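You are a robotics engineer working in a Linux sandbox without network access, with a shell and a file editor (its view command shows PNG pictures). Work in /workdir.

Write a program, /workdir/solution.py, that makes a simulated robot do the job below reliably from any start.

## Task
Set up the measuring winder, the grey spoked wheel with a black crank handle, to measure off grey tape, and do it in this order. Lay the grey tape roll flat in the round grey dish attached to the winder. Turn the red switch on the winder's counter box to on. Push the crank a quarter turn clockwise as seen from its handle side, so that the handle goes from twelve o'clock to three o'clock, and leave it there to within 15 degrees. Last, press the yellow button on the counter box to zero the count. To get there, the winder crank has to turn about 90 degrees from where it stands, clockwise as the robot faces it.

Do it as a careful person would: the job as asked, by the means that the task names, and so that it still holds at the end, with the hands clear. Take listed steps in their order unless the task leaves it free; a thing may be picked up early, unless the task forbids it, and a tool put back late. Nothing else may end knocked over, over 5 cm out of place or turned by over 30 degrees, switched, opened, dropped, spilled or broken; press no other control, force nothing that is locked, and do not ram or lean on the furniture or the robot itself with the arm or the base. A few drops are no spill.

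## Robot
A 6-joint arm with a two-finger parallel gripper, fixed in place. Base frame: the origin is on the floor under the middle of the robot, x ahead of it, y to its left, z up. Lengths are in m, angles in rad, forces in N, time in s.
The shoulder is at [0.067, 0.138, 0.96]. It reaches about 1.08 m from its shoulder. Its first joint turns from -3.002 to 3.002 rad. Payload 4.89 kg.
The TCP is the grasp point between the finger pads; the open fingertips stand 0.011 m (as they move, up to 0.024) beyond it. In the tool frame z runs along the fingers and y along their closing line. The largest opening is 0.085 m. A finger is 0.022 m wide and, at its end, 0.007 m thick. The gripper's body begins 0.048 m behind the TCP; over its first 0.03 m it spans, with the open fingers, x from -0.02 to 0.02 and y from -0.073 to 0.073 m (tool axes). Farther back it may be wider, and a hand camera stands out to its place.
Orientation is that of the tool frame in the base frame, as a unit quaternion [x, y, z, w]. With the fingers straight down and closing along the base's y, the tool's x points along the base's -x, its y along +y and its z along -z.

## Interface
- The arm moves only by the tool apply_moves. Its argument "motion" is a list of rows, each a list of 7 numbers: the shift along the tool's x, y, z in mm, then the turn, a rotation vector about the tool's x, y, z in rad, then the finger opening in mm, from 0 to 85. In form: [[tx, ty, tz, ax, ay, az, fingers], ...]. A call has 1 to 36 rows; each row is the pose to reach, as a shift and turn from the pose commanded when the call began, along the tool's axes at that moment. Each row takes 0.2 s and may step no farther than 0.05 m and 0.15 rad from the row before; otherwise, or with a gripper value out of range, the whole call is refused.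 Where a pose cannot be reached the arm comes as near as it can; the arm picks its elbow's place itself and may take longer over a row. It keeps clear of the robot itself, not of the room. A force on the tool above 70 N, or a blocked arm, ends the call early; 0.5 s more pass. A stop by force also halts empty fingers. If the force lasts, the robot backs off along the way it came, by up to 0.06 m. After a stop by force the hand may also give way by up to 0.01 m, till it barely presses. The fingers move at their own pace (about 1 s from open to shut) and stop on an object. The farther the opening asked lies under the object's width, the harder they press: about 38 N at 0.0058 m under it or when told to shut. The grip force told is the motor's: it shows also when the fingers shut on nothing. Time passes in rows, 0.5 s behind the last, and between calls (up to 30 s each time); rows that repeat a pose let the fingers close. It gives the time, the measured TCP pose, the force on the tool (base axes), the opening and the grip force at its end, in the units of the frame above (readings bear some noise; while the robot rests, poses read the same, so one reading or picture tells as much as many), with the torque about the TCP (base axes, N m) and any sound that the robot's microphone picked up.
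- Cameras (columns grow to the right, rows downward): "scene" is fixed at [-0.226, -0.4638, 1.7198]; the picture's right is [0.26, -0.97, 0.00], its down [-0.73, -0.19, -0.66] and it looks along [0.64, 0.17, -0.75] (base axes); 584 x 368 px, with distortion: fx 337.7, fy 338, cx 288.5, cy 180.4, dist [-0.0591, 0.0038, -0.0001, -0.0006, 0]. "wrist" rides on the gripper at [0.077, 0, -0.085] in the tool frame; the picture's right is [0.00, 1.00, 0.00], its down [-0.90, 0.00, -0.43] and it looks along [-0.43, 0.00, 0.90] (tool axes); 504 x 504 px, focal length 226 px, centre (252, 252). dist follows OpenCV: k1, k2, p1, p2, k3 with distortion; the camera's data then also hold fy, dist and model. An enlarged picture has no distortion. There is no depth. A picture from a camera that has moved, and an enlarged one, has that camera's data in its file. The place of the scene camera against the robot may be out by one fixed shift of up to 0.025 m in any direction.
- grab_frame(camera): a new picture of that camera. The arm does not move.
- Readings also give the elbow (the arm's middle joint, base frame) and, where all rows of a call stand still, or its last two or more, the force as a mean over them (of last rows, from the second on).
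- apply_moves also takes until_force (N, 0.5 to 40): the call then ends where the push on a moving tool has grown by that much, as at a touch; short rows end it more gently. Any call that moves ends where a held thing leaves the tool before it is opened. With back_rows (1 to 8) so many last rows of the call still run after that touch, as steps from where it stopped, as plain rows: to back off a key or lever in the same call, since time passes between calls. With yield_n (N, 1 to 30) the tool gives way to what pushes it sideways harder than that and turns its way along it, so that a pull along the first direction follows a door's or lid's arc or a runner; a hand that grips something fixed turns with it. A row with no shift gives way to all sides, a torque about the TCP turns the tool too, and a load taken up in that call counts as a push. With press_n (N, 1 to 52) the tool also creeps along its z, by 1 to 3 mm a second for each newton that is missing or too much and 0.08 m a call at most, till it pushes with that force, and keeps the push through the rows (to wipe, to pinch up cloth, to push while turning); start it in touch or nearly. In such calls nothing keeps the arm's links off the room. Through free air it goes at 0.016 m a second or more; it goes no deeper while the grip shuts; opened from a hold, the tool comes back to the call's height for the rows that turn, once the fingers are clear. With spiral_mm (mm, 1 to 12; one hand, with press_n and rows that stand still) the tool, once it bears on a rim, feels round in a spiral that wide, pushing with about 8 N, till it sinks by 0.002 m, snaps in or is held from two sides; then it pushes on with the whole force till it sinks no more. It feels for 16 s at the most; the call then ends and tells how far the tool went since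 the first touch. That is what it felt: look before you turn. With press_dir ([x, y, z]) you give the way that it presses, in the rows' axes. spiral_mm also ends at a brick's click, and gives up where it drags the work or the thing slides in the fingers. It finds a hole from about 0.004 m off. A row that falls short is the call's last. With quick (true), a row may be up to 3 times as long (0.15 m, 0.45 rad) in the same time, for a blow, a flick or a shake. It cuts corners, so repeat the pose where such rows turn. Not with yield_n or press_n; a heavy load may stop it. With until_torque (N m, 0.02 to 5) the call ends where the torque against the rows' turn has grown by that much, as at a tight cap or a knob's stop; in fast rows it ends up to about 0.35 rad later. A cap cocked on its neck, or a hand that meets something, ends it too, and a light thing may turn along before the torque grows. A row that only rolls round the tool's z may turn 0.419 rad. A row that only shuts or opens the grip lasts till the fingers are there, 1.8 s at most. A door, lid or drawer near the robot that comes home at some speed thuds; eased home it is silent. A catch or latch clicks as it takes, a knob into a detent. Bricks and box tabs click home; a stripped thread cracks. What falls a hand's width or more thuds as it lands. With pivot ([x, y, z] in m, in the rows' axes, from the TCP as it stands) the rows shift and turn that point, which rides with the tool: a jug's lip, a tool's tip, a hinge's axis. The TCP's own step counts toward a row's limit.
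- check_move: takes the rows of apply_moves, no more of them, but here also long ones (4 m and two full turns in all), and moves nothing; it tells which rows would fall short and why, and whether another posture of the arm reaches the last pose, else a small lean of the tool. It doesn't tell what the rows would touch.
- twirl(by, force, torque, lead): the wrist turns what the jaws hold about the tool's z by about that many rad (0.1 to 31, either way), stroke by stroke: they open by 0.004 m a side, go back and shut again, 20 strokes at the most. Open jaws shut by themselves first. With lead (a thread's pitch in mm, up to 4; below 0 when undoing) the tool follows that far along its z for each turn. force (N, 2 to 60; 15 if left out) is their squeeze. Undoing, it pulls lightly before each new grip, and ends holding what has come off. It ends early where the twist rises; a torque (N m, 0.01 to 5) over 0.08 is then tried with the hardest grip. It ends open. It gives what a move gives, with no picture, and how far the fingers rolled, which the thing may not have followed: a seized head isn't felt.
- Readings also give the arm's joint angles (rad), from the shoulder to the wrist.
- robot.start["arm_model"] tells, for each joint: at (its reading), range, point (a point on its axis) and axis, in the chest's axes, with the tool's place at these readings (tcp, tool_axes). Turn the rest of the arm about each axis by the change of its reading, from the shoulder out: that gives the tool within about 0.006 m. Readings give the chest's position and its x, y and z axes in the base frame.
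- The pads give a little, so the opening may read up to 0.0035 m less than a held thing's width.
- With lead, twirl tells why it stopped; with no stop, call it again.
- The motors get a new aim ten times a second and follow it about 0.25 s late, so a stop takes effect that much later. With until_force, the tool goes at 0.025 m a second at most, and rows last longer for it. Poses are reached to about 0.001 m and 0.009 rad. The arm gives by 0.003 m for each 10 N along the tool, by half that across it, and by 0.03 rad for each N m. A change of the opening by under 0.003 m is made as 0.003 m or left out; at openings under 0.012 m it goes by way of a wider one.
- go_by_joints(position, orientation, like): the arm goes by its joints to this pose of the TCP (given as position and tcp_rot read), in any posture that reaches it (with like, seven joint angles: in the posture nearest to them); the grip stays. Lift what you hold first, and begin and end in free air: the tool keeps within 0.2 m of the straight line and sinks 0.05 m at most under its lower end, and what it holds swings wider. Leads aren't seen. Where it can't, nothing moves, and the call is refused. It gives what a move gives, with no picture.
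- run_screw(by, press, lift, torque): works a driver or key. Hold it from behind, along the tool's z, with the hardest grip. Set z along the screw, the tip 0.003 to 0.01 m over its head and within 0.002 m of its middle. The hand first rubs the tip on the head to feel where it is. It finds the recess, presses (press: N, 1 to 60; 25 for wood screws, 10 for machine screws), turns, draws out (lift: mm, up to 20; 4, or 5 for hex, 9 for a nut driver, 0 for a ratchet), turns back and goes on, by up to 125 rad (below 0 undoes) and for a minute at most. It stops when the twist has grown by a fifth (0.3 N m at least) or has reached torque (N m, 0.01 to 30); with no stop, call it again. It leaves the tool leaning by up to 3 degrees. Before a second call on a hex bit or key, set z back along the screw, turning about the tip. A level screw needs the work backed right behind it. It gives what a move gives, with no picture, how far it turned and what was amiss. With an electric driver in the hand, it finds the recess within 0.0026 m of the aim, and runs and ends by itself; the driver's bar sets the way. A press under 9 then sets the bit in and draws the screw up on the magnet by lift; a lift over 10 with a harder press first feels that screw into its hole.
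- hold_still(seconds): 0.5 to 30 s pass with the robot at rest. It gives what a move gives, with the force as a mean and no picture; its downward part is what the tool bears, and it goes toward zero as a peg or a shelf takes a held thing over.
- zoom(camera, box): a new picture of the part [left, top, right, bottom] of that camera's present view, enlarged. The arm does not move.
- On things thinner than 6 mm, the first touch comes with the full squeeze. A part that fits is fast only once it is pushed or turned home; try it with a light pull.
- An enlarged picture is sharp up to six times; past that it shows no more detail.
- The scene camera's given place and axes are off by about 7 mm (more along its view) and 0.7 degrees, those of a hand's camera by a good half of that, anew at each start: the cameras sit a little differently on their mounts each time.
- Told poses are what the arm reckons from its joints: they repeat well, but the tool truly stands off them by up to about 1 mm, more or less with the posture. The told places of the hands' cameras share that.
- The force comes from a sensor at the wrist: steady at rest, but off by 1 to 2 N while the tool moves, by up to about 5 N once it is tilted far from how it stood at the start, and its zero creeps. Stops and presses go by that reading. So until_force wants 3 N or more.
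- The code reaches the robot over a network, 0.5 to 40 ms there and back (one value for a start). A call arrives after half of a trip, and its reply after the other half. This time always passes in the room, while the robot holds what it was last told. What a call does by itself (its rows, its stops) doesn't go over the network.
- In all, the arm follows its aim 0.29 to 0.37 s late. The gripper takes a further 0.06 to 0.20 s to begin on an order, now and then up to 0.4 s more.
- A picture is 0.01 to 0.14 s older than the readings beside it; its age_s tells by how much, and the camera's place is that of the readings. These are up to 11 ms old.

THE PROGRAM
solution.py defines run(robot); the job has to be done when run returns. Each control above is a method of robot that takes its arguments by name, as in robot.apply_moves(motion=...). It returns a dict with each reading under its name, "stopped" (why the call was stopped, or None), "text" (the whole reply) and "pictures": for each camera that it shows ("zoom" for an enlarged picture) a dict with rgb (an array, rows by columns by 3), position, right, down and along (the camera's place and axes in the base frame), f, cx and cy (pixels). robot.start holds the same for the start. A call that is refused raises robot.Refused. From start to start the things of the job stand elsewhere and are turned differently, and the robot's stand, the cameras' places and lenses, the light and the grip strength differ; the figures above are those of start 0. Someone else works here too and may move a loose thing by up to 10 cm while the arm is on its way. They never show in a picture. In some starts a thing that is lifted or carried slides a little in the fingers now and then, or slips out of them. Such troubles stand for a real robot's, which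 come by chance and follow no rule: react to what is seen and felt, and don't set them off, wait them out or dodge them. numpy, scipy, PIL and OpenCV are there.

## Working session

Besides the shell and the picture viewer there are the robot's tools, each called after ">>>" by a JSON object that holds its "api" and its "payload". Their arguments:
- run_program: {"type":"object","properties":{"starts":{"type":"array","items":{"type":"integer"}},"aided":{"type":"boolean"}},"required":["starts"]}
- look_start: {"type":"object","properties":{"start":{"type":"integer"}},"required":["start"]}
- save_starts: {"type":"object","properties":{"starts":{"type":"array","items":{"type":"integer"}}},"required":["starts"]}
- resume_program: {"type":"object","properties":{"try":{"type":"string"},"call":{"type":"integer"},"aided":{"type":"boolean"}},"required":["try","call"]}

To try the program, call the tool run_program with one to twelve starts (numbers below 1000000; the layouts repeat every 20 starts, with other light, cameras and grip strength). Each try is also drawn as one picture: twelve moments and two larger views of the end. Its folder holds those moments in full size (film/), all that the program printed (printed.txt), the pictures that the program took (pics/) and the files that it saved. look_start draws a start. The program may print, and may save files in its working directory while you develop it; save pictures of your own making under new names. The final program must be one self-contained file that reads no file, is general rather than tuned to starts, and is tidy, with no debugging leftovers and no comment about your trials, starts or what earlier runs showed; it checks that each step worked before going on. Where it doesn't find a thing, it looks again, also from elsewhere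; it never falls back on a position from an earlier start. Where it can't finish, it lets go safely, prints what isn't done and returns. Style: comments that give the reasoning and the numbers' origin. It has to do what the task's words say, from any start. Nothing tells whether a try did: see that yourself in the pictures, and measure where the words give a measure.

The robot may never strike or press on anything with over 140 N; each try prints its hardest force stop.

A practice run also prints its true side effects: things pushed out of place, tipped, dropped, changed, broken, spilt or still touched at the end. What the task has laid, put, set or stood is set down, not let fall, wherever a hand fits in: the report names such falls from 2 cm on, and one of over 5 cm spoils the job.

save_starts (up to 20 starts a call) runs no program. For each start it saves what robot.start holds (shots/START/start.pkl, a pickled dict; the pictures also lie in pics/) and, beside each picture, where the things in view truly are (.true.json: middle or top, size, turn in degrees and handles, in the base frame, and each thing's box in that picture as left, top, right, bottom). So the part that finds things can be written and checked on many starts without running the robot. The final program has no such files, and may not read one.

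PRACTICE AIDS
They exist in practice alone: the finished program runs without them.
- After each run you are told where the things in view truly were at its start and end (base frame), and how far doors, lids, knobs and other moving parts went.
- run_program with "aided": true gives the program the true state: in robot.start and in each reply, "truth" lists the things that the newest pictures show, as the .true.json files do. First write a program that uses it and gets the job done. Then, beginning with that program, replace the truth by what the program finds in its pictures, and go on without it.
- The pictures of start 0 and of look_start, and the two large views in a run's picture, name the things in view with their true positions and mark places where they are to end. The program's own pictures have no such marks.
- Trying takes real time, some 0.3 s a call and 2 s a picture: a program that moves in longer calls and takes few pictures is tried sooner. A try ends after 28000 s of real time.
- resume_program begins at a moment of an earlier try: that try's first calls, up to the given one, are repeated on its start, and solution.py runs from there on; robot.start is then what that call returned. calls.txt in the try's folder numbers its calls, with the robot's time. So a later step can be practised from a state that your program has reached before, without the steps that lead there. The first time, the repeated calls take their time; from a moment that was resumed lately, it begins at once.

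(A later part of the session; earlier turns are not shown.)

View /workdir/runs/020_start101/film.png

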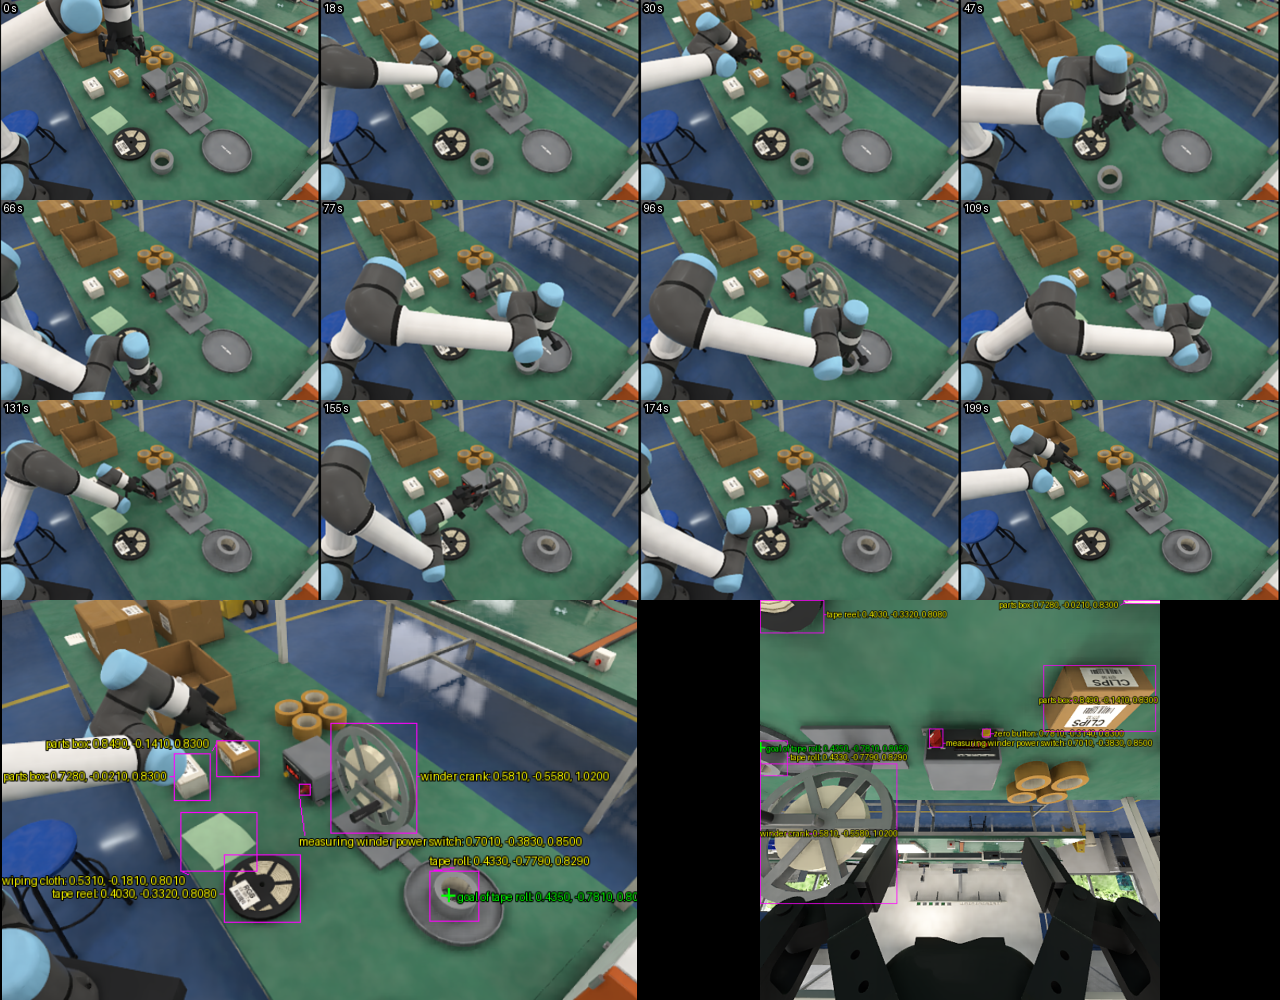

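>>> {"api": "run_program", "payload": {"starts": [112,113,114,115,116,117,118,119]}}

```text
start 112: the program ran to its end; ended at 154 s after 107 calls; force stops 0; side effects: none; picture: runs/021_start112/film.png
truly, at the start (base frame, m): tape roll middle [0.086, -0.552, 0.824], turned 80.0 degrees; pay-off dish top [0.47, -0.746, 0.805], turned -135.0 degrees; measuring winder power switch middle [0.737, -0.348, 0.85], turned to 0.0 degrees (shut 0.0, open 70.0); winder crank middle [0.619, -0.52, 1.024], turned to 0.0 degrees (shut 0.0, open 360.0)
truly, at the end (base frame, m): tape roll middle [0.469, -0.745, 0.829], turned 79.0 degrees; measuring winder power switch middle [0.737, -0.348, 0.85], turned to 70.0 degrees (shut 0.0, open 70.0); winder crank middle [0.616, -0.523, 1.02], turned to 90.2 degrees (shut 0.0, open 360.0); zero button middle [0.816, -0.279, 0.83], slid to -0.0 (shut 0.0, open 0.004); wiping cloth middle [0.567, -0.145, 0.801], its own corners [[0.563, -0.04, 0.801], [0.468, -0.167, 0.801], [0.568, -0.247, 0.801], [0.663, -0.12, 0.801]], 100% lying open; parts box middle [0.764, 0.014, 0.83], turned -135.0 degrees; parts box middle [0.884, -0.106, 0.83], turned -135.0 degrees
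truly, parts that move: measuring winder power switch turns from 0 (shut) to 70 (open) degrees: 0 at the start, 0 to 70 on the way, 70 at the end; winder crank turns from 0 (shut) to 360 (open) degrees: 0 at the start, 0 to 90.2 on the way, 90.2 at the end; zero button slides from 0 (shut) to 4 (open) mm: -0 at the start, -0 to 4 on the way, -0 at the end
The winder is set up.

start 113: the program ran to its end; ended at 157 s after 110 calls; force stops 0; side effects: none; picture: runs/021_start113/film.png
truly, at the start (base frame, m): tape roll middle [0.258, -0.763, 0.824], turned 128.0 degrees; pay-off dish top [0.435, -0.711, 0.805], turned -135.0 degrees; measuring winder power switch middle [0.701, -0.313, 0.85], turned to 0.0 degrees (shut 0.0, open 70.0); winder crank middle [0.584, -0.485, 1.024], turned to 0.0 degrees (shut 0.0, open 360.0); zero button middle [0.781, -0.243, 0.83], slid to -0.0 (shut 0.0, open 0.004); tape reel middle [0.2, -0.465, 0.808], turned -135.0 degrees
truly, at the end (base frame, m): tape roll middle [0.433, -0.708, 0.829], turned 129.0 degrees; pay-off dish top [0.435, -0.711, 0.805], turned -135.0 degrees; measuring winder power switch middle [0.701, -0.313, 0.85], turned to 70.0 degrees (shut 0.0, open 70.0); winder crank middle [0.581, -0.488, 1.02], turned to 91.6 degrees (shut 0.0, open 360.0); zero button middle [0.781, -0.243, 0.83], slid to -0.0 (shut 0.0, open 0.004); wiping cloth middle [0.531, -0.11, 0.801], its own corners [[0.527, -0.005, 0.801], [0.433, -0.132, 0.801], [0.533, -0.211, 0.801], [0.627, -0.085, 0.801]], 100% lying open; parts box middle [0.849, -0.071, 0.83], turned -135.0 degrees
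truly, parts that move: measuring winder power switch turns from 0 (shut) to 70 (open) degrees: 0 at the start, 0 to 70 on the way, 70 at the end; winder crank turns from 0 (shut) to 360 (open) degrees: 0 at the start, 0 to 91.6 on the way, 91.6 at the end; zero button slides from 0 (shut) to 4 (open) mm: -0 at the start, -0 to 4 on the way, -0 at the end; laser marker door turns from 0 (shut) to 110 (open) degrees: 0 at the start, 0 to 0 on the way, 0 at the end
The winder is set up.

start 114: the program ran to its end; ended at 158 s after 107 calls; force stops 0; side effects: none; picture: runs/021_start114/film.png
truly, at the start (base frame, m): tape roll middle [0.263, -0.434, 0.824], turned 47.0 degrees; pay-off dish top [0.435, -0.64, 0.805], turned -135.0 degrees; measuring winder power switch middle [0.701, -0.242, 0.85], turned to 0.0 degrees (shut 0.0, open 70.0); winder crank middle [0.584, -0.414, 1.024], turned to 0.0 degrees (shut 0.0, open 360.0); zero button middle [0.781, -0.173, 0.83], slid to -0.0 (shut 0.0, open 0.004); wiping cloth middle [0.531, -0.039, 0.801], its own corners [[0.527, 0.066, 0.801], [0.433, -0.061, 0.801], [0.533, -0.141, 0.801], [0.627, -0.014, 0.801]], 100% lying open
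truly, at the end (base frame, m): tape roll middle [0.432, -0.637, 0.829], turned 46.0 degrees; pay-off dish top [0.435, -0.64, 0.805], turned -135.0 degrees; measuring winder power switch middle [0.701, -0.242, 0.85], turned to 70.0 degrees (shut 0.0, open 70.0); winder crank middle [0.581, -0.417, 1.02], turned to 89.7 degrees (shut 0.0, open 360.0); zero button middle [0.781, -0.173, 0.83], slid to -0.0 (shut 0.0, open 0.004); wiping cloth middle [0.531, -0.039, 0.801], its own corners [[0.527, 0.066, 0.801], [0.433, -0.061, 0.801], [0.533, -0.141, 0.801], [0.627, -0.014, 0.801]], 100% lying open; parts box middle [0.728, 0.12, 0.83], turned -135.0 degrees; parts box middle [0.849, 0.0, 0.83], turned -135.0 degrees
truly, parts that move: measuring winder power switch turns from 0 (shut) to 70 (open) degrees: 0 at the start, 0 to 70 on the way, 70 at the end; winder crank turns from 0 (shut) to 360 (open) degrees: 0 at the start, 0 to 89.7 on the way, 89.7 at the end; zero button slides from 0 (shut) to 4 (open) mm: -0 at the start, -0 to 4 on the way, -0 at the end
The winder is set up.

start 115: the program ran to its end; ended at 160 s after 107 calls; force stops 0; side effects: none; picture: runs/021_start115/film.png
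truly, at the start (base frame, m): tape roll middle [0.115, -0.44, 0.824], turned 57.0 degrees; pay-off dish top [0.4, -0.746, 0.805], turned -135.0 degrees; measuring winder power switch middle [0.666, -0.348, 0.85], turned to 0.0 degrees (shut 0.0, open 70.0); winder crank middle [0.548, -0.52, 1.024], turned to 0.0 degrees (shut 0.0, open 360.0); zero button middle [0.745, -0.279, 0.83], slid to -0.0 (shut 0.0, open 0.004)
truly, at the end (base frame, m): tape roll middle [0.397, -0.744, 0.829], turned 56.0 degrees; measuring winder power switch middle [0.666, -0.348, 0.85], turned to 70.0 degrees (shut 0.0, open 70.0); winder crank middle [0.546, -0.523, 1.02], turned to 90.7 degrees (shut 0.0, open 360.0); zero button middle [0.745, -0.279, 0.83], slid to -0.0 (shut 0.0, open 0.004); wiping cloth middle [0.496, -0.145, 0.801], its own corners [[0.492, -0.04, 0.801], [0.397, -0.167, 0.801], [0.497, -0.247, 0.801], [0.592, -0.12, 0.801]], 100% lying open; parts box middle [0.693, 0.014, 0.83], turned -135.0 degrees; parts box middle [0.813, -0.106, 0.83], turned -135.0 degrees
truly, parts that move: measuring winder power switch turns from 0 (shut) to 70 (open) degrees: 0 at the start, 0 to 70 on the way, 70 at the end; winder crank turns from 0 (shut) to 360 (open) degrees: 0 at the start, 0 to 90.7 on the way, 90.7 at the end; zero button slides from 0 (shut) to 4 (open) mm: -0 at the start, -0 to 4 on the way, -0 at the end
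The winder is set up.

start 116: the program ran to its end; ended at 185 s after 130 calls; force stops 0; side effects: none; picture: runs/021_start116/film.png
truly, at the start (base frame, m): tape roll middle [0.143, -0.489, 0.824], turned 38.0 degrees; pay-off dish top [0.4, -0.675, 0.805], turned -135.0 degrees; measuring winder power switch middle [0.666, -0.277, 0.85], turned to 0.0 degrees (shut 0.0, open 70.0); winder crank middle [0.548, -0.449, 1.024], turned to 0.0 degrees (shut 0.0, open 360.0); zero button middle [0.745, -0.208, 0.83], slid to -0.0 (shut 0.0, open 0.004)
truly, at the end (base frame, m): tape roll middle [0.399, -0.672, 0.829], turned 44.0 degrees; measuring winder power switch middle [0.666, -0.277, 0.85], turned to 70.0 degrees (shut 0.0, open 70.0); winder crank middle [0.546, -0.452, 1.02], turned to 90.1 degrees (shut 0.0, open 360.0); zero button middle [0.745, -0.208, 0.83], slid to -0.0 (shut 0.0, open 0.004); wiping cloth middle [0.496, -0.075, 0.801], its own corners [[0.492, 0.03, 0.801], [0.397, -0.096, 0.801], [0.497, -0.176, 0.801], [0.592, -0.049, 0.801]], 100% lying open; parts box middle [0.813, -0.035, 0.83], turned -135.0 degrees
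truly, parts that move: measuring winder power switch turns from 0 (shut) to 70 (open) degrees: 0 at the start, 0 to 70 on the way, 70 at the end; winder crank turns from 0 (shut) to 360 (open) degrees: 0 at the start, 0 to 90.1 on the way, 90.1 at the end; zero button slides from 0 (shut) to 4 (open) mm: -0 at the start, -0 to 4 on the way, -0 at the end; laser marker door turns from 0 (shut) to 110 (open) degrees: 0 at the start, 0 to 0 on the way, 0 at the end
Setback: the hand was stopped (stopped in row 13: the held thing left the tool; the commanded pose is now the measured one).
The winder is set up.

start 117: the program ran to its end; ended at 157 s after 107 calls; force stops 0; side effects: none; picture: runs/021_start117/film.png
truly, at the start (base frame, m): tape roll middle [0.15, -0.399, 0.824], turned 106.0 degrees; pay-off dish top [0.364, -0.711, 0.805], turned -135.0 degrees; measuring winder power switch middle [0.631, -0.313, 0.85], turned to 0.0 degrees (shut 0.0, open 70.0); winder crank middle [0.513, -0.485, 1.024], turned to 0.0 degrees (shut 0.0, open 360.0)
truly, at the end (base frame, m): tape roll middle [0.363, -0.711, 0.829], turned 105.0 degrees; measuring winder power switch middle [0.631, -0.313, 0.85], turned to 70.0 degrees (shut 0.0, open 70.0); winder crank middle [0.51, -0.488, 1.02], turned to 89.9 degrees (shut 0.0, open 360.0); zero button middle [0.71, -0.243, 0.83], slid to -0.0 (shut 0.0, open 0.004); wiping cloth middle [0.46, -0.11, 0.801], its own corners [[0.457, -0.005, 0.801], [0.362, -0.132, 0.801], [0.462, -0.211, 0.801], [0.557, -0.085, 0.801]], 100% lying open; parts box middle [0.658, 0.049, 0.83], turned -135.0 degrees; parts box middle [0.778, -0.071, 0.83], turned -135.0 degrees; tape reel middle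 [0.317, -0.277, 0.808], turned -135.0 degrees
truly, parts that move: measuring winder power switch turns from 0 (shut) to 70 (open) degrees: 0 at the start, 0 to 70 on the way, 70 at the end; winder crank turns from 0 (shut) to 360 (open) degrees: 0 at the start, 0 to 89.9 on the way, 89.9 at the end; zero button slides from 0 (shut) to 4 (open) mm: -0 at the start, -0 to 4 on the way, -0 at the end
The winder is set up.

start 118: the program ran to its end; ended at 156 s after 108 calls; force stops 0; side effects: none; picture: runs/021_start118/film.png
truly, at the start (base frame, m): tape roll middle [0.144, -0.511, 0.824], turned -132.0 degrees; pay-off dish top [0.364, -0.711, 0.805], turned -135.0 degrees; measuring winder power switch middle [0.631, -0.313, 0.85], turned to 0.0 degrees (shut 0.0, open 70.0); winder crank middle [0.513, -0.485, 1.024], turned to 0.0 degrees (shut 0.0, open 360.0); zero button middle [0.71, -0.243, 0.83], slid to -0.0 (shut 0.0, open 0.004); wiping cloth middle [0.46, -0.11, 0.801], its own corners [[0.457, -0.005, 0.801], [0.362, -0.132, 0.801], [0.462, -0.211, 0.801], [0.557, -0.085, 0.801]], 100% lying open
truly, at the end (base frame, m): tape roll middle [0.363, -0.709, 0.829], turned -133.0 degrees; pay-off dish top [0.364, -0.711, 0.805], turned -135.0 degrees; measuring winder power switch middle [0.631, -0.313, 0.85], turned to 70.0 degrees (shut 0.0, open 70.0); winder crank middle [0.51, -0.488, 1.02], turned to 90.4 degrees (shut 0.0, open 360.0); zero button middle [0.71, -0.243, 0.83], slid to -0.0 (shut 0.0, open 0.004); wiping cloth middle [0.46, -0.11, 0.801], its own corners [[0.457, -0.005, 0.801], [0.362, -0.132, 0.801], [0.462, -0.211, 0.801], [0.557, -0.085, 0.801]], 100% lying open; parts box middle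 [0.658, 0.049, 0.83], turned -135.0 degrees; parts box middle [0.778, -0.071, 0.83], turned -135.0 degrees
truly, parts that move: measuring winder power switch turns from 0 (shut) to 70 (open) degrees: 0 at the start, 0 to 70 on the way, 70 at the end; winder crank turns from 0 (shut) to 360 (open) degrees: 0 at the start, 0 to 90.4 on the way, 90.4 at the end; zero button slides from 0 (shut) to 4 (open) mm: -0 at the start, -0 to 4 on the way, -0 at the end
The winder is set up.

start 119: the program ran to its end; ended at 179 s after 122 calls; force stops 0; side effects: none; picture: runs/021_start119/film.png
truly, at the start (base frame, m): tape roll middle [0.168, -0.41, 0.824], turned -33.0 degrees; pay-off dish top [0.435, -0.711, 0.805], turned -135.0 degrees; measuring winder power switch middle [0.701, -0.313, 0.85], turned to 0.0 degrees (shut 0.0, open 70.0); winder crank middle [0.584, -0.485, 1.024], turned to 0.0 degrees (shut 0.0, open 360.0); zero button middle [0.781, -0.243, 0.83], slid to -0.0 (shut 0.0, open 0.004); tape reel middle [0.062, -0.603, 0.808], turned 135.0 degrees
truly, at the end (base frame, m): tape roll middle [0.433, -0.709, 0.829], turned -33.0 degrees; pay-off dish top [0.435, -0.711, 0.805], turned -135.0 degrees; measuring winder power switch middle [0.701, -0.313, 0.85], turned to 70.0 degrees (shut 0.0, open 70.0); winder crank middle [0.581, -0.488, 1.02], turned to 89.7 degrees (shut 0.0, open 360.0); zero button middle [0.781, -0.243, 0.83], slid to -0.0 (shut 0.0, open 0.004); wiping cloth middle [0.531, -0.11, 0.801], its own corners [[0.527, -0.005, 0.801], [0.433, -0.132, 0.801], [0.533, -0.211, 0.801], [0.627, -0.085, 0.801]], 100% lying open; parts box middle [0.728, 0.049, 0.83], turned -135.0 degrees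; parts box middle [0.849, -0.071, 0.83], turned -135.0 degrees; tape reel middle [0.38, -0.285, 0.808], turned -135.0 degrees
truly, parts that move: measuring winder power switch turns from 0 (shut) to 70 (open) degrees: 0 at the start, 0 to 70 on the way, 70 at the end; winder crank turns from 0 (shut) to 360 (open) degrees: 0 at the start, 0 to 89.7 on the way, 89.7 at the end; zero button slides from 0 (shut) to 4 (open) mm: -0 at the start, -0 to 4 on the way, -0 at the end
Setback: the tape roll is no longer where it was seen.
The winder is set up.
```

View /workdir/runs/021_start116/film.png

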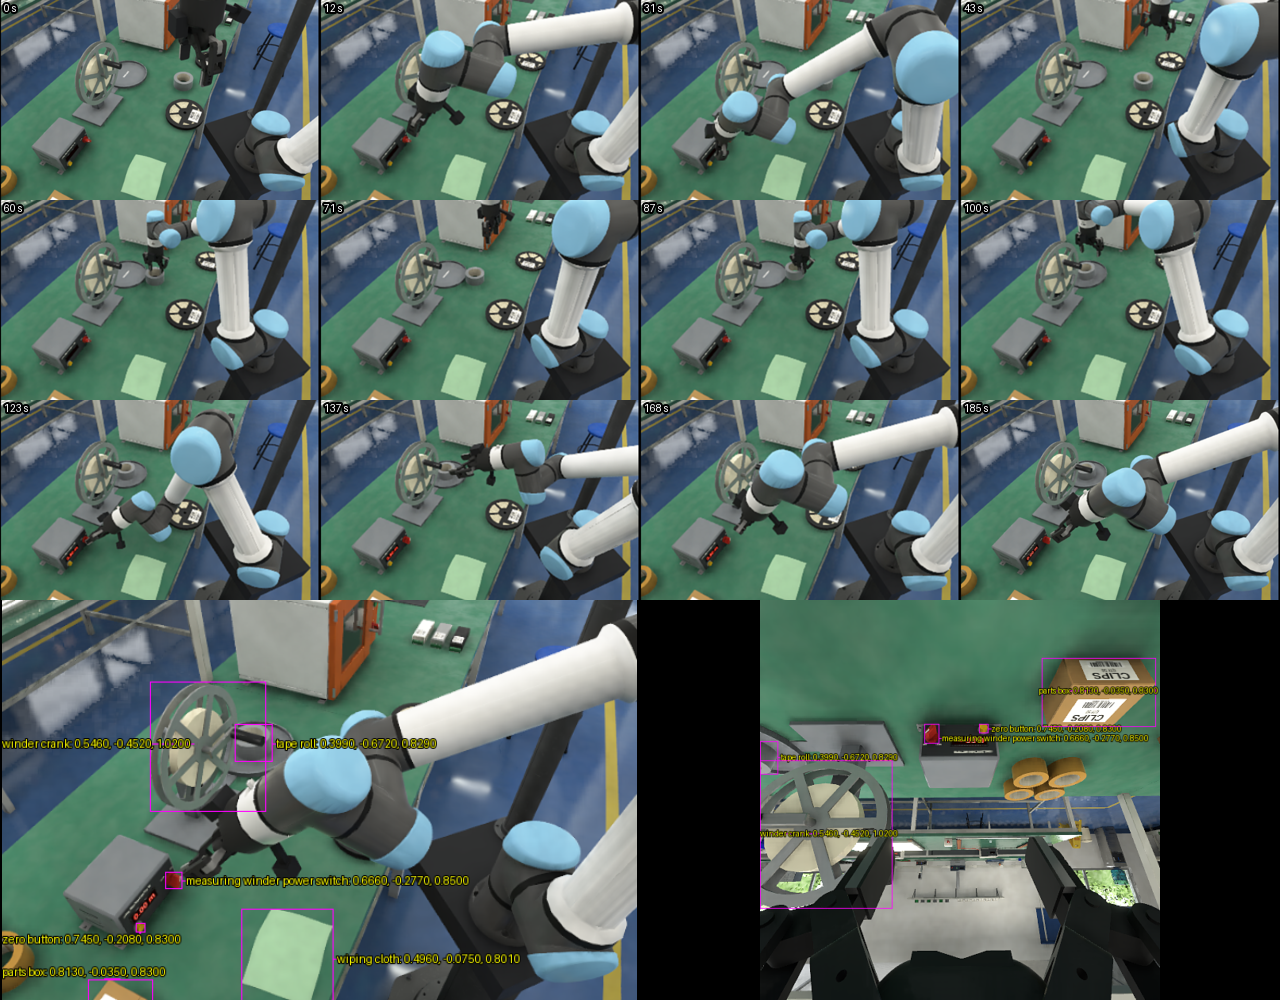

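```bash
cd /workdir && md5sum solution.py dev/main.py runs/020_*/solution.py runs/021_*/solution.py | awk '{print $1}' | sort | uniq -c; for d in runs/020_* runs/021_*; do echo "$d: $(tr '\n' ' ' < $d/printed.txt | cut -c1-220)"; done; tail -5 solution.py
```

```text
     22 fca1551582eabc2b18b8c08c2eba14df
runs/020_start100: The winder is set up. 
runs/020_start101: Setback: the tape roll is no longer where it was seen. Setback: the hand was stopped (stopped in row 10: the held thing left the tool; the commanded pose is now the measured one). The winder is set up. 
runs/020_start102: The winder is set up. 
runs/020_start103: The winder is set up. 
runs/020_start104: The winder is set up. 
runs/020_start105: The winder is set up. 
runs/020_start106: The winder is set up. 
runs/020_start107: The winder is set up. 
runs/020_start108: The winder is set up. 
runs/020_start109: The winder is set up. 
runs/020_start110: The winder is set up. 
runs/020_start111: The winder is set up. 
runs/021_start112: The winder is set up. 
runs/021_start113: The winder is set up. 
runs/021_start114: The winder is set up. 
runs/021_start115: The winder is set up. 
runs/021_start116: Setback: the hand was stopped (stopped in row 13: the held thing left the tool; the commanded pose is now the measured one). The winder is set up. 
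runs/021_start117: The winder is set up. 
runs/021_start118: The winder is set up. 
runs/021_start119: Setback: the tape roll is no longer where it was seen. The winder is set up. 
    for index, (_, step, tries) in enumerate(steps):
        if not attempt(arm, step, tries):
            print("Not done: " + ", ".join(name for name, _, _ in steps[index:]) + ".")
            return
    print("The winder is set up.")
```

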